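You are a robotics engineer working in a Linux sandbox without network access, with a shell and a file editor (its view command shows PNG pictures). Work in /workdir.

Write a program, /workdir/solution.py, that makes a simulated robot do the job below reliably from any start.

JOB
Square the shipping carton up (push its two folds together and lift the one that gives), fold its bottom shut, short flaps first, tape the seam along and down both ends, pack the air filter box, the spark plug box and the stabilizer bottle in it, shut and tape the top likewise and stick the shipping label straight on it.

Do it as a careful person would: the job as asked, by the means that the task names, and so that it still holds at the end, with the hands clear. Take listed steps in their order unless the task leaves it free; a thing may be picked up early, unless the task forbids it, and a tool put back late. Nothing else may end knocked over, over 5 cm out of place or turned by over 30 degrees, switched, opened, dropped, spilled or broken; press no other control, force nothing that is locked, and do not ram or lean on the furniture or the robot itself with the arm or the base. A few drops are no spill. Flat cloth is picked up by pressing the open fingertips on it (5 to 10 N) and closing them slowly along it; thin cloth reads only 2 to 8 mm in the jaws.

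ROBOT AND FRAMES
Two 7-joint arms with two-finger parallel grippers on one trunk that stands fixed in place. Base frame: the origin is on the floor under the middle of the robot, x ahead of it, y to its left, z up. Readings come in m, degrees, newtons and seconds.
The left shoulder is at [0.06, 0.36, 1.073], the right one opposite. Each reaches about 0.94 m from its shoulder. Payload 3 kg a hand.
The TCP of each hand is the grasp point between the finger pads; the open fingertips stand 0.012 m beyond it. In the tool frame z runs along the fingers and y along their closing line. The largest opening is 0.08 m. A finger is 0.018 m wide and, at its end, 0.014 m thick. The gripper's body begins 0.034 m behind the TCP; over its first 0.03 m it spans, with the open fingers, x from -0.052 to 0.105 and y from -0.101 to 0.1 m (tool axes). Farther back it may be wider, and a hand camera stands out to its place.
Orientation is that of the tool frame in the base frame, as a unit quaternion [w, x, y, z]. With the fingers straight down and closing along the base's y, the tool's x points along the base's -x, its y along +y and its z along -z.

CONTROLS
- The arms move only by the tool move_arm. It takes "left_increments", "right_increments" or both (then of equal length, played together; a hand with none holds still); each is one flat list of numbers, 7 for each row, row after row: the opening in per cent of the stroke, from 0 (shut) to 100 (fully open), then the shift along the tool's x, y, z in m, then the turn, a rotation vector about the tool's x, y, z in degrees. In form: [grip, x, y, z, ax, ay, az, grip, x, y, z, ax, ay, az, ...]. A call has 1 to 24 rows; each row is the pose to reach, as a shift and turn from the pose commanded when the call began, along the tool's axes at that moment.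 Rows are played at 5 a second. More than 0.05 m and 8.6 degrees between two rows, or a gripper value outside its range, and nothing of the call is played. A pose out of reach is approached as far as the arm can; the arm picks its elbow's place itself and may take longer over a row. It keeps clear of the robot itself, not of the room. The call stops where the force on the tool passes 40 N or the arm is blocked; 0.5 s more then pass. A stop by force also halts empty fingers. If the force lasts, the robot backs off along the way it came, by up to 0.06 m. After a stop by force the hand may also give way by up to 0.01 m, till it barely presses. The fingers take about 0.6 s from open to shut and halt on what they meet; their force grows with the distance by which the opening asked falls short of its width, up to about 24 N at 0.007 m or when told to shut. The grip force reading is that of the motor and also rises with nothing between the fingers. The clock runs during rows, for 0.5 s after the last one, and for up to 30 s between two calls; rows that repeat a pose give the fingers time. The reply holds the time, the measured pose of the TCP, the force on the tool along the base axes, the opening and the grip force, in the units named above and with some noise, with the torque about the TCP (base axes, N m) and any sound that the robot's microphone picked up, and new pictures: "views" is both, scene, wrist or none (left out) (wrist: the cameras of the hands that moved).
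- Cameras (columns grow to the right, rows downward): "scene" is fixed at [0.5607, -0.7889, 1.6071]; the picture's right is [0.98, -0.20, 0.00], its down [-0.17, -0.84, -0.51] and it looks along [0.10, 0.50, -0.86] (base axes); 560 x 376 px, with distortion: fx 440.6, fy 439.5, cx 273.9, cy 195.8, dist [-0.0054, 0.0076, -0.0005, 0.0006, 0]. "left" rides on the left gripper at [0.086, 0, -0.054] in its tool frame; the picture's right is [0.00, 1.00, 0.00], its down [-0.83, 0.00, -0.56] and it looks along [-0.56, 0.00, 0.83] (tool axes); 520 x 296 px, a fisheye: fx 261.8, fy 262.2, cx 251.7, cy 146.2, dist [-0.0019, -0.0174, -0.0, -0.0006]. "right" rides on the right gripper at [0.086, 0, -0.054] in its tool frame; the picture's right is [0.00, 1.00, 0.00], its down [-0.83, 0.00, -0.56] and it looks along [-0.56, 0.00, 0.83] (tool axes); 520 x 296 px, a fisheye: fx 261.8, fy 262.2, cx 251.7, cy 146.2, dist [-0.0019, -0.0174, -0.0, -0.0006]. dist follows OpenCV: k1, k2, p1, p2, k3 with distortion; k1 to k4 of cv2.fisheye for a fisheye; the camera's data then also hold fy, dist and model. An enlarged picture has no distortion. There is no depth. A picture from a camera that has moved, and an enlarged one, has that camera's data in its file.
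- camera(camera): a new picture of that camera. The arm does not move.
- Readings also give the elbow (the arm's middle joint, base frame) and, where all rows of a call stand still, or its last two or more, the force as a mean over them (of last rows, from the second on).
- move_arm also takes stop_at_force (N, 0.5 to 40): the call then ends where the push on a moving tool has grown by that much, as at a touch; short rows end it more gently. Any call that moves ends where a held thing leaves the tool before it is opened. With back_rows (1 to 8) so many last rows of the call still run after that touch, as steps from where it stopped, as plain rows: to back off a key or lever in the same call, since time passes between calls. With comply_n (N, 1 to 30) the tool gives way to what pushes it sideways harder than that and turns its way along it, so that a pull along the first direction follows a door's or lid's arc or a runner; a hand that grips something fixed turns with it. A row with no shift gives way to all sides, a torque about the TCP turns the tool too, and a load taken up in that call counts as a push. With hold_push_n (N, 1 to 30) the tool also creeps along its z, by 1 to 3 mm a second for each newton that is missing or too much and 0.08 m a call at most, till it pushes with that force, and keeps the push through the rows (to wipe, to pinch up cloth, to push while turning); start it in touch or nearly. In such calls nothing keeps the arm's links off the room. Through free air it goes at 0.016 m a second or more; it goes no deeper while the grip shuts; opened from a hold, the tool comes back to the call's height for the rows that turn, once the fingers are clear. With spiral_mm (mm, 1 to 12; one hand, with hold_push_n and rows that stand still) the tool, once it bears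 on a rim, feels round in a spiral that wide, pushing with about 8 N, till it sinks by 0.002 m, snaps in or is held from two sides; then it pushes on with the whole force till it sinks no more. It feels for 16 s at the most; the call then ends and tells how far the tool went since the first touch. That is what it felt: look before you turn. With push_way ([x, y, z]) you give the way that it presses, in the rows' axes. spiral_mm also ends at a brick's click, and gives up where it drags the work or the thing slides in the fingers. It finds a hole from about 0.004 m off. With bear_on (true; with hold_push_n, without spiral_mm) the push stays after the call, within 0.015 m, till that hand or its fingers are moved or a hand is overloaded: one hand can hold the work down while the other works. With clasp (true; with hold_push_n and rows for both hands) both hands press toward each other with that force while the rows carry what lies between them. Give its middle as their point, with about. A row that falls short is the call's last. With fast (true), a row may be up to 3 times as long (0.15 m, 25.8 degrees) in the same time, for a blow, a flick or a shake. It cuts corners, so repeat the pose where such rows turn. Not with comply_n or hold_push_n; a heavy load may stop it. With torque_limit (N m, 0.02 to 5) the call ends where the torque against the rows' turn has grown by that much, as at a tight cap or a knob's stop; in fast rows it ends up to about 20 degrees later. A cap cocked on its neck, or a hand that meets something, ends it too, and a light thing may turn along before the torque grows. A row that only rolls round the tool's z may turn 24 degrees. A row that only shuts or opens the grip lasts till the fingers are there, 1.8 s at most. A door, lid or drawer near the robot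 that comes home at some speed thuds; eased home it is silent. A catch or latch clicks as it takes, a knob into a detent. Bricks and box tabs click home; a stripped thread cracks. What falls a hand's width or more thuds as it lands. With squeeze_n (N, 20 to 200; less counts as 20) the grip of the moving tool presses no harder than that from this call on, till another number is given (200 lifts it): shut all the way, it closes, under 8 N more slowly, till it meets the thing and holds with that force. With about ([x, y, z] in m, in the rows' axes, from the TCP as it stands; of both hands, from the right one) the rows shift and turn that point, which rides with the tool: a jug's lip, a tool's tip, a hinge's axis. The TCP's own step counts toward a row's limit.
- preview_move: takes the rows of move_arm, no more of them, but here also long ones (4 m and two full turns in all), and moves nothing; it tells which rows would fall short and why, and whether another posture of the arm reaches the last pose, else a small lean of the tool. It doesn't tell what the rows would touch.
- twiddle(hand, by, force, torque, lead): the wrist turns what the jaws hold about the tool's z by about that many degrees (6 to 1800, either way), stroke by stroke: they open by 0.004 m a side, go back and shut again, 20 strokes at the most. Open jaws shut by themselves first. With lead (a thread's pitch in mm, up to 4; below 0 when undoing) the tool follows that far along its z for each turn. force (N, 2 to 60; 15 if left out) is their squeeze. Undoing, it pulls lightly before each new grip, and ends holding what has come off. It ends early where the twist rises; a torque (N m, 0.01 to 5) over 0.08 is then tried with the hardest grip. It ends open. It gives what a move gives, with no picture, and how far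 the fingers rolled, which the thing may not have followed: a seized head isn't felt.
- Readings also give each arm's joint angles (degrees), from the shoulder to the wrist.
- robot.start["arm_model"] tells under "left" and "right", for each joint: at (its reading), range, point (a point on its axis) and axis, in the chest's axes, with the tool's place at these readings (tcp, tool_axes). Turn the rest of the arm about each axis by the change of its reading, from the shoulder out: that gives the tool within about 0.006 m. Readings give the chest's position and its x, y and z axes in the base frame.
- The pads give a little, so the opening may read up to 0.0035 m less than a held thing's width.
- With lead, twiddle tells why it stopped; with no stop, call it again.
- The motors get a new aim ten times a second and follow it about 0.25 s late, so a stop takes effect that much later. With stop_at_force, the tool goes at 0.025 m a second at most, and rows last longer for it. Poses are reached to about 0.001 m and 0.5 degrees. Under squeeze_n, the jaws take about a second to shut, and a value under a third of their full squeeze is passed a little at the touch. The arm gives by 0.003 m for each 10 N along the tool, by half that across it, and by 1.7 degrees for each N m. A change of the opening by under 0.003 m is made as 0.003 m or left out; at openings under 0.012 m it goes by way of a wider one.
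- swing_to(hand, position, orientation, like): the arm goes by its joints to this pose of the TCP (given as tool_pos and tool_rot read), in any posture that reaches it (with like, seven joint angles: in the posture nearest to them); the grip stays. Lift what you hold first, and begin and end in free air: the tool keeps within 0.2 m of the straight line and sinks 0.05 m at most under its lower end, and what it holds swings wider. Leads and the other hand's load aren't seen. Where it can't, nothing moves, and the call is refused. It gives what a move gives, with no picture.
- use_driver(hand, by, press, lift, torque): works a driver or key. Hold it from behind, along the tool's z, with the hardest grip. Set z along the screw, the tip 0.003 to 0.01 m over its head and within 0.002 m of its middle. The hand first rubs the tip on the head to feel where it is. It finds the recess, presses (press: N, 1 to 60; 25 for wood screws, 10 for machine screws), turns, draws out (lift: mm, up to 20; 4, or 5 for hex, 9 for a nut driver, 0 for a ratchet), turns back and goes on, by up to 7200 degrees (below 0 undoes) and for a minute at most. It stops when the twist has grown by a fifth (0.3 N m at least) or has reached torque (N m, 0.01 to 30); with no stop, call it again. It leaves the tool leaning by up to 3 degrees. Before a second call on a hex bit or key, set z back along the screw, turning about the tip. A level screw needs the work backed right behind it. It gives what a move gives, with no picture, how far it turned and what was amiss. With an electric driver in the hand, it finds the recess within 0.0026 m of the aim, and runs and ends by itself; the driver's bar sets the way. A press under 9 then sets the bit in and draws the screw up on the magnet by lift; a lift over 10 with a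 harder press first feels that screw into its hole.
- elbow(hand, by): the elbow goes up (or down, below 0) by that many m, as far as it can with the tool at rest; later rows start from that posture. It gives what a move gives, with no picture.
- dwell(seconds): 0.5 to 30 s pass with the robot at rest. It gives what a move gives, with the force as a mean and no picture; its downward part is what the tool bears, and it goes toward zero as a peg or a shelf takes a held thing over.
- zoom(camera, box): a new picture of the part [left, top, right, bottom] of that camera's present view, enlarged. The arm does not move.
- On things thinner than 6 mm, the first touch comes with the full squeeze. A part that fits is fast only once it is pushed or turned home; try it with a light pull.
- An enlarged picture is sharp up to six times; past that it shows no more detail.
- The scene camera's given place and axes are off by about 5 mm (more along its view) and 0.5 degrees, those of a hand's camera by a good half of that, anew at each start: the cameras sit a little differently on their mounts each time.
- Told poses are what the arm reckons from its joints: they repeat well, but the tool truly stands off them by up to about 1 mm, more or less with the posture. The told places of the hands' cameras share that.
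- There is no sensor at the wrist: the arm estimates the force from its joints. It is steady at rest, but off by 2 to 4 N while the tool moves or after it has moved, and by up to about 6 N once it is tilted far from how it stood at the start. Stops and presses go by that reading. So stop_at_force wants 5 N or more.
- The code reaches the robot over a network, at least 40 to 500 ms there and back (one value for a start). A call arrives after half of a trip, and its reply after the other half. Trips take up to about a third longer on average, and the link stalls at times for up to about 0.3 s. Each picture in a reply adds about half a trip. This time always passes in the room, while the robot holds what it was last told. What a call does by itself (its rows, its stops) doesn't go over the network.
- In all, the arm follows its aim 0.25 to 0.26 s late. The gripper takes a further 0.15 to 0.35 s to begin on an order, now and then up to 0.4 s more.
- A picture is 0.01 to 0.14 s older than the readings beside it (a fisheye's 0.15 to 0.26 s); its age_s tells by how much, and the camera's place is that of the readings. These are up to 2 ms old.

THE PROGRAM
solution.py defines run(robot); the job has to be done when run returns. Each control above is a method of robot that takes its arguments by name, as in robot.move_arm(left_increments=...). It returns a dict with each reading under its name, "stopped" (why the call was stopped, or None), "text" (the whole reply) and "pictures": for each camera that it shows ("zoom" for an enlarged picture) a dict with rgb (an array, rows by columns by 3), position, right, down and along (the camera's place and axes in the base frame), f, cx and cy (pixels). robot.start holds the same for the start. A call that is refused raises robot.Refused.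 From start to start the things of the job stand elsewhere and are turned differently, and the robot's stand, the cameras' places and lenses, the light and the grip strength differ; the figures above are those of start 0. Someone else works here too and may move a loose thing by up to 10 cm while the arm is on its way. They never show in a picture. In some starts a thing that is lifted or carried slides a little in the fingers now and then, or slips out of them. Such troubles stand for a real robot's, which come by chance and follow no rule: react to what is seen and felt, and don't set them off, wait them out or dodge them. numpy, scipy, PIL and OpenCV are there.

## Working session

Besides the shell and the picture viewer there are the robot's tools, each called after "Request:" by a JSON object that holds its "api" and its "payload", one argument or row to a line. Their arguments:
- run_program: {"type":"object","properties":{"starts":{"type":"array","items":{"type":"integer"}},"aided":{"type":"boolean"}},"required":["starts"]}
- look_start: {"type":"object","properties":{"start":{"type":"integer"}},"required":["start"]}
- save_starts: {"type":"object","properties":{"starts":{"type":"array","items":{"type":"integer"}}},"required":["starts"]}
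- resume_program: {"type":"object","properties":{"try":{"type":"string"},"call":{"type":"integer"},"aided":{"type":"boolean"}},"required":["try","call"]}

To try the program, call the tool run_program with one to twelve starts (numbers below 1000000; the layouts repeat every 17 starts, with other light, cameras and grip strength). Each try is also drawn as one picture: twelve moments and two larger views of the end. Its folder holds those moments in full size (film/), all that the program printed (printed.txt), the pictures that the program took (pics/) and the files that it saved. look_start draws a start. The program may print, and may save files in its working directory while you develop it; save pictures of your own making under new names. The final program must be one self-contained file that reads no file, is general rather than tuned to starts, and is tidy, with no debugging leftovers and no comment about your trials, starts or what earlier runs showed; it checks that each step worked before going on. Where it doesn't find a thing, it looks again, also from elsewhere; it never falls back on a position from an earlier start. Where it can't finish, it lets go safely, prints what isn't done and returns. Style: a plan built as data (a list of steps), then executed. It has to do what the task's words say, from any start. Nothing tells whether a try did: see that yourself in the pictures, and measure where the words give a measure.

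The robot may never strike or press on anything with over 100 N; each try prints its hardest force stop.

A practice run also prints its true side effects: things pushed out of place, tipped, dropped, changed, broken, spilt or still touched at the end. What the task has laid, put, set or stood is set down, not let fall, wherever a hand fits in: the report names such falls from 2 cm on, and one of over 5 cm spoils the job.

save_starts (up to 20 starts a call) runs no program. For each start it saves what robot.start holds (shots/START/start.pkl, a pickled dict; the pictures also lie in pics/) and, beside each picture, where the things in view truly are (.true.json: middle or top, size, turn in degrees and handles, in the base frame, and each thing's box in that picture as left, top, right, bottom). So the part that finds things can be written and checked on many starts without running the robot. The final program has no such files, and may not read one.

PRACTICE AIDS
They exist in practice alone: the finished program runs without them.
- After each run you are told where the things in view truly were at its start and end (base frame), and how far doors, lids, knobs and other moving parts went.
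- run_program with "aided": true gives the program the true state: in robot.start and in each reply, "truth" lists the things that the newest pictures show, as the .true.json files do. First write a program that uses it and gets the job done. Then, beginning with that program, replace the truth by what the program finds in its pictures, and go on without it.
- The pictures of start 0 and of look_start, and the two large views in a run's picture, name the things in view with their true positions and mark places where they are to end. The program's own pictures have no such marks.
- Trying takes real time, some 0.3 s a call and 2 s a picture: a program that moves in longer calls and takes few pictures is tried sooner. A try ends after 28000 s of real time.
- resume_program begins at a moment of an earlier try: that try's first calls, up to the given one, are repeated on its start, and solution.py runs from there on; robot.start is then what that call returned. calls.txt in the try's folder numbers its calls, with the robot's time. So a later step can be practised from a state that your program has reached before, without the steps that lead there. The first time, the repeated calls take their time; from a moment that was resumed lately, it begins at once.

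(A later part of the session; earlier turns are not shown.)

```bash
cd /workdir && ls runs/083_start0 | head -30 && cat dev/lg.sh && wc -l runs/083_start0/log.txt && cat dev/drop.py
```

```text
calls.txt
film
film.png
log.txt
pics
printed.txt
rec.pkl
solution.py
trace.txt
#!/bin/bash
# lg.sh RUN : compact log
for d in /workdir/runs/$1*; do echo "#### $(basename $d)"; grep -v "sought\|^\S* \S*       \|mounts\|heard: rip\(, rip\)*$" $d/log.txt | sed -E 's/ a\[[^]]*\]//; s/ u\[[^]]*\]//; s/ (tyaw|tilt)[-0-9.]+//g; s/ [a-z]{2,3}=-?[0-9]+//g; s/  +/ /g; s/\(the readings are from after the stop\)//; s/; the commanded pose[^[]*/ /' | cut -c1-${2:-170}; done
114 runs/083_start0/log.txt
def true_gun(D=FRESH):
    t=D.get('red tape gun')
    if not t: return None
    c,h=np.array(t['centre']),np.array(t['handles'][0]); o=[]
    for i,(M,z) in enumerate(KINDS[GUN].stances):
        M=level(t['yaw'])@M; o.append((np.linalg.norm(c+M@[-.0933,-.0175,0]-h)+abs(c[2]-TABLE-z)+abs(np.degrees(np.arccos(M[2,2]))-t['tilt'])/2000,i,M))
    e,i,M=min(o,key=lambda x:x[0]); log('   truth',c,t['yaw'],t['tilt'],h,'stance',i,'err',mm(e))
    return Thing(GUN,c,M)
_seek=Bench.seek
def seek(self,name,views=()):
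    if name!=GUN or not TRUE: return _seek(self,name,views)
    c=self.things[GUN].c; record('gunlook'); t=None
    for k in range(2):
        self.views_of(c,self.obstacles(GUN)); t=true_gun(TRUTH)
        if np.linalg.norm(t.c-c)<.07: break
        c=t.c+np.r_[RNG.uniform(-.02,.02,2),0]
    self.things[GUN]=t or self.things[GUN]
Bench.seek=seek
for n in ('topple_gun','flip_gun','drag','slide_gun'):
    wrap_method(Packer,n)(lambda old,self,*a,n=n:(log('  ',n,round(_time.process_time())),old(self,*a),log('   ',n,'done',round(_time.process_time())))[1])
@wrap_method(Rig,'move')
def _(old,self,**k):
    r=old(self,**k)
    if self.load['right'] is HANGING_GUN or 'right' in k and isinstance(k['right'],Pose) and len(self.load['right']) and k['right'].p[2]>1.05:
        self.call('camera',camera='scene'); t=FRESH.get('red tape gun'); p=self.pose('right').p
        if t: d=np.array(t['centre'])-np.array(t['handles'][0]); log('     hang',p,'pitch',round(np.degrees(np.arcsin(-d[2]/np.linalg.norm(d)))),t['centre'],t['tilt'],self.force('right').round(),mm(self.gap('right')))
    return r
def run(robot):
    P,i=restored(robot); g,b=P.rig,P.bench
    for f in FRACTIONS:
        log('== drop at',f)
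        for k in range(4):
            try:
                if k: P.recover(); P.bring_gun(P.gun_place)
                P.take_gun(compose(b.things[GUN].pose,gripping(GUN_GRASP,70)),0.06)
                goal=compose(rolling(b.carton,-0.14,0.05,-10),GUN_GRASP); r=next(g.routes('right',goal,b.obstacles())); r=densify([g.told['right']]+r,0.03,6)
                g.move(right=r[:int(f*len(r))+1],step=0.045,turn=8.4,hold=0); log('   let go at',g.pose('right').p); g.set_grip('right',100); P.drop_from_mind('right'); break
            except Trouble: pass
        for k in range(4):
            try: P.recover(); P.bring_gun(P.gun_place); break
            except Trouble: pass
        else: return
        log('   END')
```

```bash
cd /workdir && cat src/k_job.py
```

```text
# ---------------------------------------------------------------- taking hold of things

# The hand's pose in the frame of the thing, with the opening to come with; the width between the jaws;
# and whether the thing can be packed with this grasp.
Grasp = namedtuple("Grasp", "pose width packs", defaults=[False])
# How to move a good: the hand, its grasp, the good at its new place, and the points that all this takes up.
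Relay = namedtuple("Relay", "hand grasp place room")
GENTLE, FIRM = 20, 200


def grasps(thing):
    """The ways to take a good from above, the best first."""
    body, top = thing.body(), thing.skin()[:, 2].max()
    flat = [k for k in range(3) if abs(body.R[2, k]) < 0.5]
    if body.round and flat == [0, 1]:
        lines = [(heading(turn), 0.025, top, 0) for turn in range(0, 180, 20)]
    else:
        lines = [(body.R[:, k], 2 * body.half[j], top - 0.012 if body.round else top + 0.002, body.half[k] - 0.018)
                 for k, j in (flat, flat[::-1]) if body.half[j] < 0.035 and not (body.round and j == 2)]
    ways = itertools.product((0, 14, -14), (0, 0.9, -0.9), (PACKING_LEAN, 0, -16, 32, 45), (0.024, 0.012), lines, (1, -1))
    return [Grasp(relative(thing.pose, Pose(at_height(body.c, z - abs(roll) * 0.0001) + share * slack * line,
                                            rot(line, roll) @ aim(-blend(Z, -sign * line, lean), sign * line),
                                            grip_for(width + spare))),
                  width, lean == PACKING_LEAN and not share and not roll and top < TABLE + 0.085)
            for roll, share, lean, spare, (line, width, z, slack), sign in ways if slack > 0 or not (share or roll)]


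def seen_gun_grasp(view, hand_pose):
    """How the hand holds the gun, which may have slid or turned in the jaws, by where a picture shows its roller."""
    def underside(grasp):
        gun = compose(hand_pose, inverse(grasp))
        return [block(gun.p + gun.R @ (ROLLER + 0.003 * X), gun.R, 0.0043, 0.002, TAPE / 2)]

    candidates = [Pose(GUN_GRASP.p - slide * X, rot(Y, turn) @ GUN_GRASP.R, 0)
                  for slide in np.arange(-0.015, 0.0155, 0.0015) for turn in np.arange(-8, 8.1, 0.5)]
    contrast, best = max((view.stands_out(underside(grasp), orange)[0], i) for i, grasp in enumerate(candidates))
    require(contrast > 0.35, "the tape gun has turned in the jaws")
    return candidates[best]


def elbow_room(thing, grasp):
    """The points that the hand takes up as it comes down to a grasp."""
    points = placed(hand_shape(grasp.pose.grip), compose(thing.pose, grasp.pose))
    return np.vstack([points, points + 0.04 * Z])


# ---------------------------------------------------------------- the job

class Packer:
    """Carries out the steps of the plan."""

    def __init__(self, robot):
        self.rig = Rig(robot)
        self.bench = Bench(self.rig)
        self.places, self.held, self.guesses = {}, {}, ()
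        self.flat, self.open_carton, self.label, self.fixed = None, None, None, np.inf
        self.gun_home, self.gun_place, self.unbroken, self.passes = None, None, None, 0
        first_packing = next(i for i, step in enumerate(PLAN) if step.action is Packer.pack)
        self.sweeps = {step: None for step in PLAN[:first_packing + 1] if step.strokes}

    def work(self, plan):
        for i, step in enumerate(plan):
            if not self.accomplish(step):
                with contextlib.suppress(Trouble):
                    self.recover()
                print("Not done:", "; ".join(step.goal for step in plan[i:]))
                return
        print("Done.")

    def accomplish(self, step):
        """Whether a step could be done, at the first attempt or a later one."""
        for attempt in range(ATTEMPTS):
            try:
                if attempt:
                    self.recover()
                step.action(self, step)
            except Trouble as trouble:
                print(f"Trouble with '{step.goal}': {trouble}")
            else:
                if step.action is not Packer.pack:
                    self.sweeps.pop(step, None)
                self.guesses = ()
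                return True
        return False

    def survey(self, _):
        self.bench.survey()
        arm, self.flat = self.rig.arms["right"], self.bench.carton
        gun = self.gun_home = self.bench.things[GUN]
        while arm.stretch(*compose(gun.pose, Pose(GUN_GRASP.p, GUN_GRASP.R[:, 2]))[:2]) > STRETCH - 0.01:
            gun = gun.moved(*0.01 * unit((arm.shoulder - gun.c)[:2]), 0)
        self.gun_place = gun

    def choose_places(self):
        """Choose where the carton is to stand for each step, unless the feeder is where it was; the gun has to be in its place."""
        self.bring_gun(self.gun_place)
        fixed = self.bench.things[FEEDER].skin()
        if np.abs(fixed - self.fixed).max() < 0.02:
            return
        steps = [step for step in PLAN if step.strokes]
        carton, self.fixed, self.open_carton = self.flat, fixed, None
        for i, step in enumerate(steps):
            if step.strokes is carrying:
                last = next((j for j in range(i + 1, len(steps)) if steps[j].strokes is carrying), len(steps))
                self.places[step] = Station(self.bench, carton, steps[i:last + 1]).best_place()
            to = self.outcome(step, carton)
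            if step in self.sweeps:
                self.sweeps[step] = sweep(step.strokes(carton, to), carton, to)
            if step.action is Packer.pack:
                self.open_carton = to
            carton = to

    def arrange(self, _):
        """Put the goods by, out of the carton's way and within reach, until they are packed."""
        self.choose_places()
        for name in GOODS:
            if not self.later_grasp(self.bench.things[name], HANDS, GOODS, 0.003):
                self.move_good(name)
        for name in self.near(np.vstack(list(self.sweeps.values())), 0.018):
            self.move_good(name)

    def outcome(self, step, carton):
        """How the carton should be after a step."""
        return carton.posed(self.places[step].c, self.places[step].M) if step in self.places else step.after(carton)

    # ---- loose things

    def has_room(self, hand, thing, grasp, boxes, spare=0.0):
        pose, points = compose(thing.pose, grasp.pose), elbow_room(thing, grasp)
        return (self.rig.arms[hand].stretch(pose.p, pose.R[:, 2]) < STRETCH - 0.005 - spare
                and points[:, 2].min() > TABLE + 0.004 and clearance(points, boxes) > 0.005 + spare)

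    def reaches(self, hand, thing, grasp, boxes, spare=0.0):
        pose = compose(thing.pose, grasp.pose)
        return self.rig.best_ease(hand, [shifted(pose, 0.07 * Z), pose], boxes) > 9 + 500 * spare

    def later_grasp(self, thing, hands, absent=(), spare=0.0):
        """A grasp for when the carton stands open: the right hand's to pack a good, or the left's to hand it over."""
        boxes = self.bench.solids(thing.name, *absent) + self.open_carton.bulk()
        return next((grasp for hand in hands[::-1] for grasp in grasps(thing) if (grasp.packs or hand == "left")
                     and all(test(hand, thing, grasp, boxes, spare) for test in (self.has_room, self.reaches))), None)

    def relay(self, name, hands, keep_clear, *absent):
        """How to move a good to a free place from which one of the hands can take it later, if there is any."""
        thing, front, shoulder = self.bench.things[name], self.bench.front, self.rig.arms["right"].shoulder
        others = self.bench.solids(name, *absent)
        boxes = others + self.bench.carton.bulk()
        ways = [(hand, grasp) for grasp in grasps(thing) for hand in HANDS if self.has_room(hand, thing, grasp, boxes)]
        ways.sort(key=lambda way: not self.has_room(way[0], thing, way[1], boxes, 0.007))
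        reached = functools.cache(lambda i: self.reaches(ways[i][0], thing, ways[i][1], boxes))
        places = [thing.moved(x - thing.c[0], y - thing.c[1], turn)
                  for x in np.arange(front + 0.03, 0.89, 0.025) for y in np.arange(-0.5, 0.23, 0.025)
                  for turn in ((0, 45, -45, 90, -90) if name != BOTTLE else (0, 90, -90))]
        places.sort(key=lambda place: np.linalg.norm(place.c - thing.c) + angle_between(place.M, thing.M) / 900
                    + 4 * max(np.linalg.norm((place.c - shoulder)[:2]) - 0.76, 0))
        for place in places if any(map(reached, range(len(ways)))) else ():
            points = place.rim()
            if (points[:, 0].min() > front + 0.01 and clearance(points, others) > 0.03
                    and clearance(keep_clear, place.solids()) > 0.025
                    and (later := self.later_grasp(place, hands, absent, 0.008))):
                for i, (hand, grasp) in enumerate(ways):
                    if self.has_room(hand, place, grasp, boxes) and reached(i) and self.reaches(hand, place, grasp, boxes):
                        return Relay(hand, grasp, place, np.vstack([points, elbow_room(thing, grasp),
                                                                    elbow_room(place, grasp), elbow_room(place, later)]))
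        return None

    def move_good(self, name, hands=HANDS, wanted=(), staying=()):
        """Move a good out of the way and off the wanted points; where others hem it in, move those first."""
        keep_clear, staying = np.vstack([*self.sweeps.values(), *wanted]), (name, *staying)
        loose = [good for good in GOODS if good not in staying]
        choices = [(hands, ()), (hands, loose)] if wanted or len(hands) == 1 else [(HANDS[1:], ()), (hands, ()), (hands, loose)]
        for remedy in self.bench.seek, self.drag, self.drag, None:
            if relay := next(filter(None, (self.relay(name, hands, keep_clear, *absent) for hands, absent in choices)), None):
                break
            require(remedy, f"the {name} cannot be moved")
            remedy(name)
        for good in self.near(relay.room, 0.005, *staying):
            self.move_good(good, HANDS, (*wanted, relay.room), staying)
        self.take(relay.hand, name, relay.grasp)
        self.put(relay.hand, shifted(compose(relay.place.pose, relay.grasp.pose), 0.0005 * Z))
        self.bench.review([self.bench.view(relay.hand)])

    def free_way(self, name, paths, hands=HANDS[::-1]):
        """The first of some paths that a hand can follow clear of all but one thing, with that hand; or None."""
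        boxes = self.bench.obstacles(name)
        for path in paths:
            able = [hand for hand in hands if all(self.rig.arms[hand].stretch(pose.p, pose.R[:, 2]) < STRETCH for pose in path)]
            if able and clearance([placed(hand_shape(pose.grip), pose) for pose in densify(path, 0.02)], boxes) > 0.007:
                for hand in able:
                    if self.rig.best_ease(hand, path, boxes) > 6:
                        return hand, path
        return None

    def can_slide(self, thing, to):
        """Whether a thing can slide to a place on the table without coming nearer to others than it has to."""
        boxes, points = self.bench.obstacles(thing.name), (thing.rim() - thing.c) @ thing.M
        return to.c[0] > self.bench.front + 0.03 and to.c[1] > RIGHTMOST and (
            clearance([placed(points, pose) for pose in densify([thing.pose, to.pose], 0.02)], boxes)
            > min(clearance(thing.rim(), boxes), 0.008) - 0.003)

    def shove(self, way, thing, to):
        """Move a thing to about a place by a path of the fingertips, and look where it ends."""
        require(way, f"there is no room to get at the {thing.name}")
        hand, path = way
        self.bench.go(hand, path[0], path)
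        self.bench.doubted.add(thing.name)
        self.rig.move(**{hand: path[1]}, step=0.005, hold=2)
        self.rig.move(**{hand: path[2:]}, step=0.008)
        self.bench.things[thing.name] = to
        self.bench.review()

    def drag(self, name, toward=SHARED):
        """Draw a thing that cannot be grasped where it lies to a freer place."""
        thing, boxes = self.bench.things[name], self.bench.obstacles(name)
        places = [thing.moved(*length * heading(turn)[:2], 0) for length in (0.05, 0.1, 0.15) for turn in range(0, 360, 30)]
        places.sort(key=lambda to: 0.3 * np.linalg.norm((to.c - toward)[:2]) - min(clearance(to.rim(), boxes), 0.09))
        axis = thing.body().R[:, 2]
        cameras = (axis, -axis) if thing.body().round and abs(axis[2]) < 0.5 else [heading(turn) for turn in range(0, 360, 30)]
        way = self.free_way(name, (drawing(thing, to.c - thing.c, lean, camera) for to in places if self.can_slide(thing, to)
                                   for lean in (0, 14, -14) for camera in cameras))
        self.shove(way, thing, way and thing.moved(*(way[1][2].p - way[1][1].p)[:2], 0))

    def near(self, points, margin, *without):
        """The goods that lie near some points."""
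        things = self.bench.things
        return (name for name in GOODS
                if name in things and name not in without and clearance(points, things[name].solids()) < margin)

    def make_room(self, points, margin):
        for name in self.near(points, margin):
            self.move_good(name, HANDS, [points])

    def take(self, hand, name, grasp, lift=0.06):
        rig, bench = self.rig, self.bench
        planned = compose(bench.things[name].pose, grasp.pose)
        bench.go(hand, shifted(planned, 0.07 * Z), [planned])
        bench.doubted.add(name)
        require(bench.confirm(name, [bench.view(hand)]), f"the {name} is not where it was")
        pose = compose(bench.things[name].pose, grasp.pose)
        rig.move(**{hand: [shifted(pose, 0.06 * Z), shifted(pose, 0.025 * Z)]}, hold=0)
        require(not rig.move(**{hand: pose}, step=0.005, stop_at_force=9), f"the hand met something at the {name}")
        rig.set_grip(hand, 0, squeeze_n=GENTLE if name in GOODS else FIRM)
        require(abs(rig.gap(hand) + 0.0015 - grasp.width) < 0.005, f"the {name} is not between the jaws")
        bench.doubted.remove(name)
        thing = bench.things.pop(name)
        self.held[hand] = thing, grasp
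        rig.load[hand] = (thing.skin() - pose.p) @ pose.R
        rig.move(**{hand: shifted(rig.told[hand], lift * Z)}, step=0.012)

    def put(self, hand, pose, above=0.03, rise=0.07, early=1.0):
        """Set down what a hand holds, with the hand at a pose and opening to that pose's grip."""
        rig, shut = self.rig, gripping(pose, 0)
        if above:
            self.bench.go(hand, shifted(shut, above * Z), [shut])
            rig.move(**{hand: shifted(shut, 0.018 * Z)}, hold=0)
        rig.move(**{hand: shut}, step=0.005, stop_at_force=6)
        require(rig.told[hand].p[2] < pose.p[2] + early, "something is in the way")
        rig.set_grip(hand, pose.grip)
        self.drop_from_mind(hand)
        rig.move(**{hand: shifted(rig.told[hand], rise * Z)}, hold=2)

    def drop_from_mind(self, hand):
        """Note that a hand no longer holds its thing, which is thought to be where it was let go."""
< truncated lines 266-330 >
...tands."""
        bench = self.bench
        if not step.done(bench.carton, self.outcome(step, bench.carton)):
            self.get_ready(step)
            carton, to = bench.carton, self.outcome(step, bench.carton)
            strokes = step.strokes(carton, to)
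            self.make_room(sweep(strokes, carton, to), 0.006)
            self.guesses = to, carton
            self.perform(strokes)
            bench.look(to, carton)
            require(step.done(bench.carton, to), f"could not {step.goal}")

    # ---- taping

    def feel(self, pose, way, force, by_ear=False):
        """Move the right hand on from a pose in small steps till it pushes so hard, or the tape is heard to take.

        Gives how far it went and how hard it pushes.
        """
        rig, gone = self.rig, 0.0
        rig.move(right=pose, step=0.006, hold=3)
        idle = rig.force("right")
        while (push := (idle - rig.force("right")) @ way) < force and not (by_ear and "rip" in rig.heard):
            require(gone < 0.033, "the tape gun does not meet the carton")
            gone += 0.003 if push < 1.5 else 0.0015
            rig.move(right=shifted(pose, gone * way), hold=3)
        return gone, push

    def run_tape(self, carton):
        """With the gun in the right hand: up the far wall, along the seam, down the near wall, and cut.

        True if the tape was heard to run on both walls and not to break before the cut.
        """
        rig, grasp = self.rig, GUN_GRASP

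        def gun(along, height, tilt):
            return compose(rolling(carton, along, height, tilt), grasp)

        self.perform(straddling(carton))
        carton = self.bench.carton = carton.folded(LONG, 90)
        rig.travel("right", gun(-0.14, 0.03, -10), self.bench.obstacles(), path_of("right", taping(carton, carton)))
        grasp = seen_gun_grasp(self.bench.view("left"), rig.pose("right"))
        rig.move(right=[gun(-0.14, 0.03, -10), gun(-0.14, -0.042, -10)], turn=4)
        rig.listen()
        wall = -0.127 + self.feel(gun(-0.131, -0.042, -10), -carton.a, 7, by_ear=True)[0]
        rig.move(right=[gun(wall, -0.042, -10), gun(wall, -0.022, -10)], step=0.004)
        sounds = [rig.listen()]
        rig.move(right=[gun(wall, 0.004, -10), gun(wall + 0.004, 0.015, -10)], step=0.004, hold=0)
        gone, push = self.feel(gun(-0.098, 0.016, -10), -Z, 8)
        grasp = shifted(grasp, (gone - 0.00036 * push - 0.006) * X)
        rig.move(right=compose(pressing(carton, 0, -10, 11), grasp), step=0.005)
        over, straddle = holding_down(carton, -0.02), rig.told["left"]
        rig.move(left=[shifted(straddle, 0.03 * Z), gripping(shifted(straddle, 0.04 * Z + 0.07 * carton.n), 100),
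                       shifted(over, 0.04 * Z + 0.06 * carton.n), over])
        rig.move(left=holding_down(carton, 0.014), step=0.005)
        rig.move(right=[compose(pressing(carton, *at), grasp) for at in ((0.06, -10, 11), (0.1, -15, 10), (0.107, -15, 8))]
                 + [gun(0.118, 0.01, -25), gun(0.129, 0.006, -45), gun(0.131, -0.014, -60)], step=0.006, turn=3)
        wall = 0.133 - self.feel(gun(0.133, -0.028, -60), carton.a, 5.5)[0]
        sounds.append(rig.listen())
        rig.move(right=gun(wall, -0.046, -60), step=0.004)
        sounds.append(rig.listen())
        for tilt in (-48, -42, -38, -34):
            rig.move(right=gun(wall, -0.046, tilt), step=0.004, turn=3, hold=2)
            if "snap" in rig.listen():
                break
        rig.move(right=[gun(0.15, -0.032, -45), gun(0.15, 0.05, -45)])
        rig.move(left=[over, shifted(over, 0.06 * Z + 0.06 * carton.n)])
        return all("rip" in sound and "snap" not in sound for sound in sounds)

    def take_gun(self, pose, lift):
        self.take("right", GUN, Grasp(relative(self.bench.things[GUN].pose, pose), 0.022), lift)

    def slide_gun(self, gun, to):
        """Whether the gun could be slid to a place, or a part of the way, by the end of its handle."""
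        shift, turn = (to.c - gun.c)[:2], bearing((to.M @ gun.M.T)[:, 0])
        for stage in (gun.moved(*on * shift, turning * turn) for on, turning in ((1, 1), (1, 0.5), (1, 0), (0, 0.5))):
            if not is_at(stage, gun, 2) and self.can_slide(gun, stage) and (way := self.free_way(GUN, (
                    [by_the_tail(pose, lean, side) for pose in densify([gun.pose, stage.pose])]
                    for side, lean in TAIL_GRASPS), ["right"])):
                self.take_gun(way[1][0], 0)
                self.rig.move(right=[gripping(pose, 0) for pose in way[1]], step=0.01, turn=4)
                self.put("right", way[1][-1], 0)
                return True
        return False

    def topple_gun(self, gun):
        """Whether the gun could be pushed over, if there is room so that its right side comes up."""
        for way in unit(at_height(gun.M[:, 2], 0)) * [[-1], [1]]:
            to = gun.moved(*0.09 * way[:2], 0)
            if self.can_slide(gun, to) and (push := self.free_way(GUN, (
                    toppling(gun, way, lean, heading(turn)) for lean in (15, -15, 35) for turn in range(0, 360, 45)))):
                self.shove(push, gun, to)
                return True
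        return False

    def flip_gun(self, gun):
        """Whether the gun could be lifted by the end of its handle, so that it hangs, and laid down on its other side."""
        bench, rig = self.bench, self.rig
        places = [Thing(GUN, [x, y, self.gun_place.c[2]], level(yaw))
                  for yaw in (0, 45, -45, 90, -90, 135, -135) for x in (0.68, 0.75) for y in (-0.62, -0.7, -0.54)]
        for side, lean in TAIL_GRASPS:
            pose = by_the_tail(gun.pose, lean, side)
            to = self.free_way(GUN, [[shifted(pose, 0.31 * Z), pose]], ["right"]) and next(
                (to for to in places if clearance(to.rim(), bench.obstacles(GUN)) > 0.04
                 and self.free_way(GUN, [laying_gun(to.pose, -side)], ["right"])), None)
            if to:
                self.take_gun(pose, 0.31)
                rig.load["right"], path = HANGING_GUN, laying_gun(to.pose, -side)
                bench.go("right", path[0], path)
                self.held["right"] = to, Grasp(relative(to.pose, path[-1]), 0.022)
                rig.move(right=path, step=0.012, turn=3)
                self.put("right", gripping(path[-1], 70), 0)
                bench.review()
                return True
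        return False

    def bring_gun(self, to):
        """See to it that the gun lies at a place, wherever and however it may have fallen."""
        for _ in range(8):
            gun = self.bench.things[GUN]
            if is_at(gun, to, 2):
                return
            up = gun.M[2, 2]
            if not (self.slide_gun(gun, to) if up > 0.5 else self.flip_gun(gun) if up < -0.5 else self.topple_gun(gun)):
                self.drag(GUN, self.gun_place.c)
        raise Trouble("the tape gun is not in its place")

    def put_gun_back(self, _):
        self.bring_gun(self.gun_home)

    def tape(self, step):
        bench = self.bench
        if self.unbroken is None:
            self.get_ready(step)
            self.take_gun(compose(bench.things[GUN].pose, gripping(GUN_GRASP, 70)), 0.06)
            self.guesses = bench.carton.folded(range(4), 90), bench.carton
            self.unbroken = self.run_tape(bench.carton)
            self.put("right", shifted(compose(self.gun_place.pose, gripping(GUN_GRASP, 70)), 0.001 * Z), 0.04)
        views = bench.look(bench.carton.folded(range(4), 90))
        taped, unbroken, self.unbroken, self.passes = is_taped(views, bench.carton), self.unbroken, None, self.passes + 1
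        if not taped:
            bench.carton = bench.carton.folded(LONG, 45)
        require(taped and (unbroken or self.passes > 2), "the tape does not run from wall to wall")
        bench.carton, self.passes = step.after(bench.carton), 0

    # ---- the label

    def peel_label(self):
        """Pinch the label's free end with the left hand and draw it off the feeder."""
        rig, bench = self.rig, self.bench
        bench.unwatched.discard(FEEDER)
        bench.seek(FEEDER)
        feeder = bench.things[FEEDER]
        ahead = feeder.M[:, 0]
        pinch = Pose(feeder.c - 0.049 * ahead + 0.009 * Z, aim(blend(ahead, -Z, 32), -feeder.M[:, 1]), 40)
        self.make_room(np.vstack([placed(hand_shape(40), shifted(pinch, -back * ahead)) for back in (0, 0.05)]), 0.006)
        bench.go("left", shifted(pinch, -0.05 * ahead), [pinch])
        require(not rig.move(left=pinch, step=0.005, stop_at_force=9), "the hand met something at the feeder")
        rig.set_grip("left", 0, squeeze_n=FIRM)
        bench.unwatched.add(FEEDER)
        rig.move(left=[shifted(rig.told["left"], up * Z - back * ahead) for up, back in ((0.05, 0.025), (0.1, 0.1))], step=0.007)

    def lay_label(self, _):
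        rig, bench = self.rig, self.bench
        if FEEDER in bench.unwatched and rig.load["left"] is NOTHING and self.laid_label():
            return
        if rig.load["left"] is NOTHING:
            self.peel_label()
            rig.load["left"] = HANGING_LABEL
        carton = bench.carton
        path = laying(carton)
        bench.go("left", path[0], path)
        rig.move(left=path, step=0.005, turn=3, hold=4)
        rig.load["left"] = NOTHING
        loose = gripping(shifted(path[-1], 0.003 * blend(Z, carton.a, 46)), 10)
        rig.move(left=loose, hold=5)
        rig.move(left=shifted(loose, -0.04 * blend(carton.a, -Z, 20)), step=0.005)
        require(self.laid_label(), "the label is not on the carton")

    def laid_label(self):
        """The label on the carton's top, if it is seen there."""
        views = self.bench.look(self.bench.carton)
        carton = self.bench.carton
        places = [label_place(carton) + along * carton.a - across * carton.n for along in (0, -0.05, 0.05) for across in (0, 0.05)]
        likeness, self.label = find(LABEL, views, places, carton.c[2] + OUTER[2])
        return likeness > LIKELY

    def press_label(self, _):
        """Press the label down bit by bit with both fingertips, and see that it lies straight."""
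        rig, label = self.rig, self.label
        R = level(wrap(bearing(label.M[:, 0]), 180)) @ DOWN
        press = [Pose(label.c + along * R[:, 0] + (FINGERTIP[2] + up) * Z, R, 40)
                 for along in 0.017 * np.array([0, 1, 2, 3, -1, -2, -3]) for up in (0.007, -0.004, -0.004, -0.004, 0.007)]
        self.bench.go("right", shifted(press[0], 0.01 * Z), press)
        rig.move(right=press, step=0.006)
        require(self.laid_label() and abs(wrap(bearing(self.label.M[:, 0]) - self.bench.carton.yaw, 180)) < 8,
                "the label does not lie straight")

    def withdraw(self, _):
        for hand in HANDS:
            self.bench.park(hand)

    def back_off(self, hand):
        """Whether an empty hand could let go and draw back."""
        rig, pose = self.rig, self.rig.told[hand]
        with contextlib.suppress(Trouble):
            if hand not in self.held and pose.p[2] < TABLE + 0.29:
                pose = gripping(pose, max(pose.grip, grip_for(rig.gap(hand) + 0.02)))
                rig.move(**{hand: pose}, hold=4)
                rig.move(**{hand: [backed(pose, 0.04), shifted(backed(pose, 0.04), 0.04 * Z)]}, step=0.01)
            return True
        return False

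    def recover(self):
        """Get the hands clear after trouble, and look at the table again."""
        rig, bench = self.rig, self.bench
        if rig.load["left"] is HANGING_LABEL and rig.gap("left") > 0.0001:
            rig.settle("left")
            return
        for hand in HANDS:
            rig.settle(hand)
            if hand in self.held and (rig.load[hand] is NOTHING or rig.gap(hand) < self.held[hand][1].width - 0.008):
                self.drop_from_mind(hand)
            if hand not in self.held:
                rig.load[hand] = NOTHING
        for hand in [hand for hand in HANDS if not self.back_off(hand)]:
            self.back_off(hand)
        for hand, (thing, grasp) in list(self.held.items()):
            rig.move(**{hand: shifted(rig.told[hand], 0.08 * Z)}, step=0.01)
            self.put(hand, shifted(compose(thing.pose, grasp.pose), 0.001 * Z))
        if bench.carton:
            bench.review()
            bench.look(bench.carton, *self.guesses)


# ---------------------------------------------------------------- the plan

# For the steps with the carton: their strokes, the carton after them, the test that they are done,
# and the strokes of an earlier step whose work has to hold.
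Step = namedtuple("Step", "goal action strokes after done needs subject", defaults=[None] * 5)
LYING, ACROSS, ALONG, TOPPLED = frame(-Y, Z), level(-90), level(0), frame(-Z, -Y)


def is_at(carton, to, slack=1):
    return np.linalg.norm(carton.c - to.c) < 0.012 * slack and angle_between(carton.M, to.M) < 4 * slack


def carry(goal, stance, needs=None):
    return Step(goal, Packer.handle, carrying, lambda carton: carton.posed(carton.c, stance), is_at, needs)


def fold(goal, strokes, which, angle, least, most, needs=None):
    return Step(goal, Packer.handle, strokes, lambda carton: carton.folded(which, angle),
                lambda carton, _: all(least <= carton.flaps[k] <= most for k in which), needs)


def closing(end):
    return [fold(f"fold the short {end} flaps in", creasing_short, SHORT, 88, 83, 110),
            carry(f"turn the carton to fold the long {end} flaps", ALONG),
            fold(f"fold the long {end} flaps over them", creasing_long, LONG, 45, 30, 100),
            Step(f"tape the {end} seam", Packer.tape, taping,
                 lambda carton: carton.folded(range(4), 90).reversed() if end == "bottom" else carton.folded(range(4), 90))]


PLAN = [
    Step("look the table over", Packer.survey),
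    Step("clear a place to work", Packer.arrange),
    carry("lay the flat carton straight", LYING),
    Step("square the carton up", Packer.handle, squaring, squared,
         lambda carton, _: abs(carton.skew - 90) < 5 or carton.u[2] > 0.9),
    carry("stand it bottom up", ACROSS, squaring),
    *closing("bottom"),
    carry("tip it on one end", TOPPLED),
    carry("stand it on its bottom", ACROSS),
    fold("spread the short top flaps", spreading_short, SHORT, -43, -90, -25),
    carry("turn the carton for packing", ALONG),
    fold("spread the long top flaps", spreading_long, LONG, -47, -90, -36),
    *(Step(f"pack the {name}", Packer.pack, packing, lambda carton: carton, subject=name) for name in GOODS),
    fold("raise the long top flaps", raising_long, LONG, -15, -28, 8),
    carry("turn the carton to fold the short top flaps", ACROSS),
    *closing("top"),
    Step("lay the label on the top", Packer.lay_label, labelling, lambda carton: carton),
    Step("press the label down", Packer.press_label),
    Step("put the tape gun back", Packer.put_gun_back),
    Step("take the hands away", Packer.withdraw)]
ATTEMPTS = 5


def run(robot):
    Packer(robot).work(PLAN)
```

```bash
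cd /workdir && dev/lg.sh 083 190
```

```text
#### 083_start0
[129 374s] == drop at 0.45
[129 374s] take right tape gun
[131 378s] confirm True 1.48 moved[0.7 0.9 0. ] tape gun c[ 0.7579 -0.6912 0.769 ] yaw14 ERR[1.9 1.8 0. ]
[135 385s] taken gap 22.0 24.1
[136 389s] let go at [ 0.7563 -0.5414 0.9915]
[137 392s] ** heard: thud
[137 392s] recover
[143 402s] truth [ 0.673 -0.46 0.769] -15.0 0 [ 0.578 -0.452 0.769] stance 0 err 0.8
[147 408s] truth [ 0.673 -0.46 0.769] -15.0 0 [ 0.578 -0.452 0.769] stance 0 err 0.8
[150 417s] swing right [-24. -12. 0. 119. 13. 72. -87.] -> [-26. -12. 2. 119. 13. 72. -88.]
[152 417s] look [0.54] 0.54 1 c[ 0.6559 -0.3047 0.8665] yaw-0.9 skew89 fl[87. 83. 46. 45.] ERR[-0.6 1.2 0.5] max2.0
[152 417s] slide_gun 3
[152 417s] slide_gun done 3
[152 417s] drag 3
[160 440s] truth [ 0.749 -0.589 0.769] -15.0 0 [ 0.654 -0.581 0.769] stance 0 err 0.8
[160 440s] drag done 4
[160 440s] slide_gun 4
[160 440s] take right tape gun
[162 442s] confirm True 1.47 moved[ 1.7 -0.4 0. ] tape gun c[ 0.7507 -0.5894 0.769 ] yaw-15 ERR[ 1.7 -0.4 0. ]
[166 449s] taken gap 22.0 23.9
[170 459s] slide_gun done 5
[170 459s] END
[170 459s] == drop at 0.35
[170 459s] take right tape gun
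[173 462s] confirm True 1.39 moved[-1.7 2.7 0. ] tape gun c[ 0.7555 -0.6893 0.769 ] yaw15 ERR[1.5 0.7 0. ]
[177 470s] taken gap 22.0 24.0
[178 473s] let go at [ 0.7457 -0.5845 0.9582]
[179 475s] recover
[185 485s] truth [ 0.774 -0.567 0.769] -18.0 0 [ 0.68 -0.554 0.769] stance 0 err 0.8
[189 490s] look [0.54] 0.54 1 c[ 0.656 -0.305 0.8665] yaw-0.9 skew89 fl[87. 85. 46. 46.] ERR[-0.6 0.9 0.5] max1.8
[189 490s] slide_gun 7
[189 490s] take right tape gun
[191 495s] confirm True 1.45 moved[2. 0.3 0. ] tape gun c[ 0.776 -0.5667 0.769 ] yaw-18 ERR[2. 0.3 0. ]
[195 502s] taken gap 22.0 24.2
[200 514s] slide_gun done 7
[200 514s] END
[200 514s] == drop at 0.3
[200 514s] take right tape gun
[202 516s] confirm True 1.51 moved[-2. 2. 0.] tape gun c[ 0.7552 -0.6901 0.769 ] yaw15 ERR[1.2 0.9 0. ]
[206 523s] taken gap 22.0 24.7
[207 526s] let go at [ 0.7431 -0.5967 0.9494]
[208 529s] recover
[214 538s] truth [ 0.718 -0.61 0.769] -5.0 0 [ 0.624 -0.619 0.769] stance 0 err 0.6
[218 545s] truth [ 0.718 -0.61 0.769] -5.0 0 [ 0.624 -0.619 0.769] stance 0 err 0.6
[222 550s] look [0.54] 0.54 1 c[ 0.6581 -0.2997 0.8665] yaw-1.5 skew90 fl[86. 81. 46. 45.] ERR[-0.7 0.9 0.5] max1.5
[222 550s] slide_gun 10
[222 550s] take right tape gun
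[224 555s] confirm True 1.51 moved[ 2.7 -0.2 0. ] tape gun c[ 0.7207 -0.6102 0.769 ] yaw-5 ERR[ 2.7 -0.2 0. ]
[228 562s] taken gap 22.0 24.3
[232 571s] slide_gun done 10
[232 571s] END
[232 571s] == drop at 0.55
[232 571s] take right tape gun
[234 573s] confirm True 1.33 moved[-1.9 1.3 0. ] tape gun c[ 0.7553 -0.6907 0.769 ] yaw15 ERR[1.3 1.3 0. ]
[238 580s] taken gap 22.0 24.2
[239 585s] let go at [ 0.7667 -0.4881 1.0272]
[240 587s] ** heard: thud
[240 587s] recover
[246 597s] truth [ 0.806 -0.335 0.767] 10.0 176 [ 0.711 -0.335 0.761] stance 1 err 1.2
[252 613s] truth [ 0.806 -0.335 0.767] 10.0 176 [ 0.711 -0.335 0.761] stance 1 err 1.2
[256 620s] look [0.25] 0.55 3 c[ 0.6474 -0.2465 0.8665] yaw14.0 skew90 fl[87. 85. 46. 44.] ERR[-0.1 1.2 0.5] max1.5
[256 620s] flip_gun 15
[256 620s] flip_gun done 15
[256 620s] drag 15
[265 648s] truth [ 0.729 -0.462 0.767] 10.0 176 [ 0.634 -0.461 0.761] stance 1 err 0.4
[265 648s] drag done 16
[265 648s] flip_gun 16
[265 648s] take right tape gun
[267 651s] confirm True 1.02 moved[2.5 2.5 0. ] tape gun c[ 0.7315 -0.4595 0.767 ] yaw9 ERR[2.5 2.5 0. ]
[273 663s] hang [ 0.5963 -0.4649 1.0715] pitch 64 [0.648, -0.474, 0.94] 114 [-1. 2. -4.] 22.0
[273 663s] taken gap 22.0 24.1
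[276 671s] hang [ 0.8102 -0.6355 1.0601] pitch 72 [0.855, -0.617, 0.922] 76 [-1. 1. -4.] 22.0
[279 680s] hang [ 0.5448 -0.635 0.7891] pitch 5 [0.69, -0.618, 0.781] 5 [ 0. 2. -2.] 22.0
[281 682s] hang [ 0.5448 -0.6351 0.7889] pitch 5 [0.69, -0.618, 0.781] 5 [ 0. 2. -2.] 22.0
[283 684s] hang [ 0.5448 -0.6349 0.7881] pitch 0 [0.685, -0.624, 0.769] 0 [-0. 2. -1.] 56.0
[289 697s] truth [ 0.685 -0.624 0.769] 0.0 0 [ 0.591 -0.641 0.769] stance 0 err 0.9
[289 697s] flip_gun done 17
[289 697s] slide_gun 17
[289 697s] take right tape gun
[291 700s] confirm True 1.49 moved[2.2 0.1 0. ] tape gun c[ 0.6872 -0.6239 0.769 ] yaw0 ERR[2.2 0.1 0. ]
[295 706s] taken gap 22.0 24.2
[299 716s] slide_gun done 17
[299 716s] END
[299 716s] == drop at 0.4
[299 716s] take right tape gun
[301 718s] confirm True 1.48 moved[-1.6 3. 0. ] tape gun c[ 0.7557 -0.6891 0.769 ] yaw15 ERR[2.7 0.9 0. ]
[305 725s] taken gap 22.0 23.7
[306 728s] let go at [ 0.748 -0.5153 0.98 ]
[307 731s] recover
[313 741s] truth [ 0.717 -0.365 0.767] 5.0 176 [ 0.623 -0.356 0.761] stance 1 err 0.6
[317 746s] truth [ 0.717 -0.365 0.767] 5.0 176 [ 0.623 -0.356 0.761] stance 1 err 0.6
[321 751s] look [0.56] 0.56 1 c[ 0.6407 -0.2395 0.8665] yaw10.0 skew90 fl[87. 86. 46. 44.] ERR[-0.3 1. 0.5] max1.3
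[321 751s] flip_gun 20
[321 751s] flip_gun done 20
[321 751s] drag 20
[329 773s] truth [ 0.714 -0.51 0.767] 5.0 176 [ 0.62 -0.501 0.761] stance 1 err 0.6
[329 773s] drag done 21
[329 773s] flip_gun 21
[329 773s] take right tape gun
[331 776s] confirm True 1.02 moved[3.1 1.7 0. ] tape gun c[ 0.7171 -0.5083 0.767 ] yaw4 ERR[3.1 1.7 0. ]
[337 788s] hang [ 0.5807 -0.5016 1.0719] pitch 65 [0.631, -0.515, 0.941] 113 [-1. 3. -4.] 22.0
[337 788s] taken gap 22.0 23.8
[340 796s] hang [ 0.8088 -0.6359 1.0612] pitch 66 [0.866, -0.618, 0.93] 69 [-0. 2. -6.] 22.0
[343 805s] hang [ 0.5447 -0.6351 0.7886] pitch 4 [0.688, -0.618, 0.78] 4 [-2. 2. -0.] 22.0
[345 807s] hang [ 0.5447 -0.6352 0.7885] pitch 4 [0.688, -0.618, 0.78] 4 [-1. 2. -1.] 22.0
[347 809s] hang [ 0.5453 -0.6346 0.7868] pitch 0 [0.684, -0.622, 0.769] 0 [ 1. 1. -1.] 56.0
[353 822s] truth [ 0.684 -0.622 0.769] 2.0 0 [ 0.591 -0.644 0.769] stance 0 err 1.3
[353 822s] flip_gun done 22
[353 822s] slide_gun 22
[353 822s] take right tape gun
[355 825s] confirm True 1.50 moved[ 2.8 -0.4 0. ] tape gun c[ 0.6868 -0.6224 0.769 ] yaw3 ERR[ 2.8 -0.4 0. ]
[359 832s] taken gap 22.0 24.3
[363 841s] slide_gun done 23
[363 841s] END
```

```bash
cd /workdir && sed -n 262,335p src/k_job.py
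```

```text
        rig.move(**{hand: shifted(rig.told[hand], rise * Z)}, hold=2)

    def drop_from_mind(self, hand):
        """Note that a hand no longer holds its thing, which is thought to be where it was let go."""
        thing, grasp = self.held.pop(hand)
        self.rig.load[hand] = NOTHING
        there = compose(self.rig.told[hand], inverse(grasp.pose))
        turn = bearing((there.R @ thing.M.T)[:, 0])
        self.bench.things[thing.name] = thing.moved(*(there.p - thing.c)[:2], turn)
        self.bench.doubted.add(thing.name)

    def pack(self, step):
        bench, name = self.bench, step.subject
        if name not in bench.packed:
            self.get_ready(step)
            self.open_carton = bench.carton
            if not self.later_grasp(bench.things[name], ["right"]):
                self.move_good(name, ["right"])
            grasp = self.later_grasp(bench.things[name], ["right"], (), 0.007) or self.later_grasp(bench.things[name], ["right"])
            require(grasp, f"the {name} cannot be taken up")
            taken_at = compose(bench.things[name].pose, grasp.pose).p[2]
            self.take("right", name, grasp)
            pose = lowering(bench.carton, self.slot(name), taken_at)
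            self.put("right", gripping(pose, grip_for(grasp.width + 0.014)), 0.18, 0.18, 0.02)
            bench.review([bench.view("right")])
        require(name in bench.packed, f"the {name} is not in the carton")

    def slot(self, name):
        """Where to let a good go; the bottle needs the floor and goes where it is farthest from the boxes."""
        carton, slot = self.bench.carton, SLOTS[name]
        boxes = [solid for good in self.bench.packed.values() for solid in good.solids()]
        alongs = np.arange(-0.019, 0.0195, 0.002) if name == BOTTLE else [slot.along]
        return slot._replace(along=max(alongs, key=lambda along: clearance(
            at_height(carton.c + along * carton.a, FLOOR + 0.01), boxes) - 0.1 * abs(along - slot.along)))

    # ---- the carton

    def play(self, strokes):
        rig, lift = self.rig, dict.fromkeys(HANDS, 0.0)
        for stroke in strokes:
            paths = {hand: [shifted(pose, lift[hand] * Z) for pose in path] for hand, path in zip(HANDS, stroke) if path}
            options = dict(squeeze_n=FIRM, **({"stop_at_force": stroke.limit} if stroke.limit else {}))
            require(not rig.move(**paths, step=stroke.step, turn=stroke.turn, hold=stroke.hold, **options), "the flaps jam")
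            for hand in paths if stroke.gauge else ():
                lift[hand] = np.clip(placed(fingers(60), rig.pose(hand))[:, 2].min() - TABLE, -0.002, 0.002)

    def perform(self, strokes):
        """Take the hands to where some strokes begin, and play them."""
        paths = {hand: path_of(hand, strokes) for hand in HANDS if path_of(hand, strokes)}
        if len(paths) == 2:
            self.bench.go_both(paths)
        else:
            (hand, path), = paths.items()
            self.bench.go(hand, path[0], path)
        self.play(strokes[1:])

    def get_ready(self, step):
        """See to it that what a step builds on still holds, and that the carton stands where the step is done."""
        self.choose_places()
        earlier = PLAN[:PLAN.index(step)][::-1]
        if step.needs:
            self.handle(next(other for other in earlier if other.strokes is step.needs))
        if step.strokes is not carrying and (self.bench.carton.skew < 12 or step.strokes is not squaring):
            placing = next(other for other in earlier if other.strokes is carrying)
            if not placing.done(self.bench.carton, self.outcome(placing, self.bench.carton), 2):
                self.handle(placing)

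    def handle(self, step):
        """Carry the carton, or work on it where it stands."""
        bench = self.bench
        if not step.done(bench.carton, self.outcome(step, bench.carton)):
            self.get_ready(step)
            carton, to = bench.carton, self.outcome(step, bench.carton)
            strokes = step.strokes(carton, to)
```

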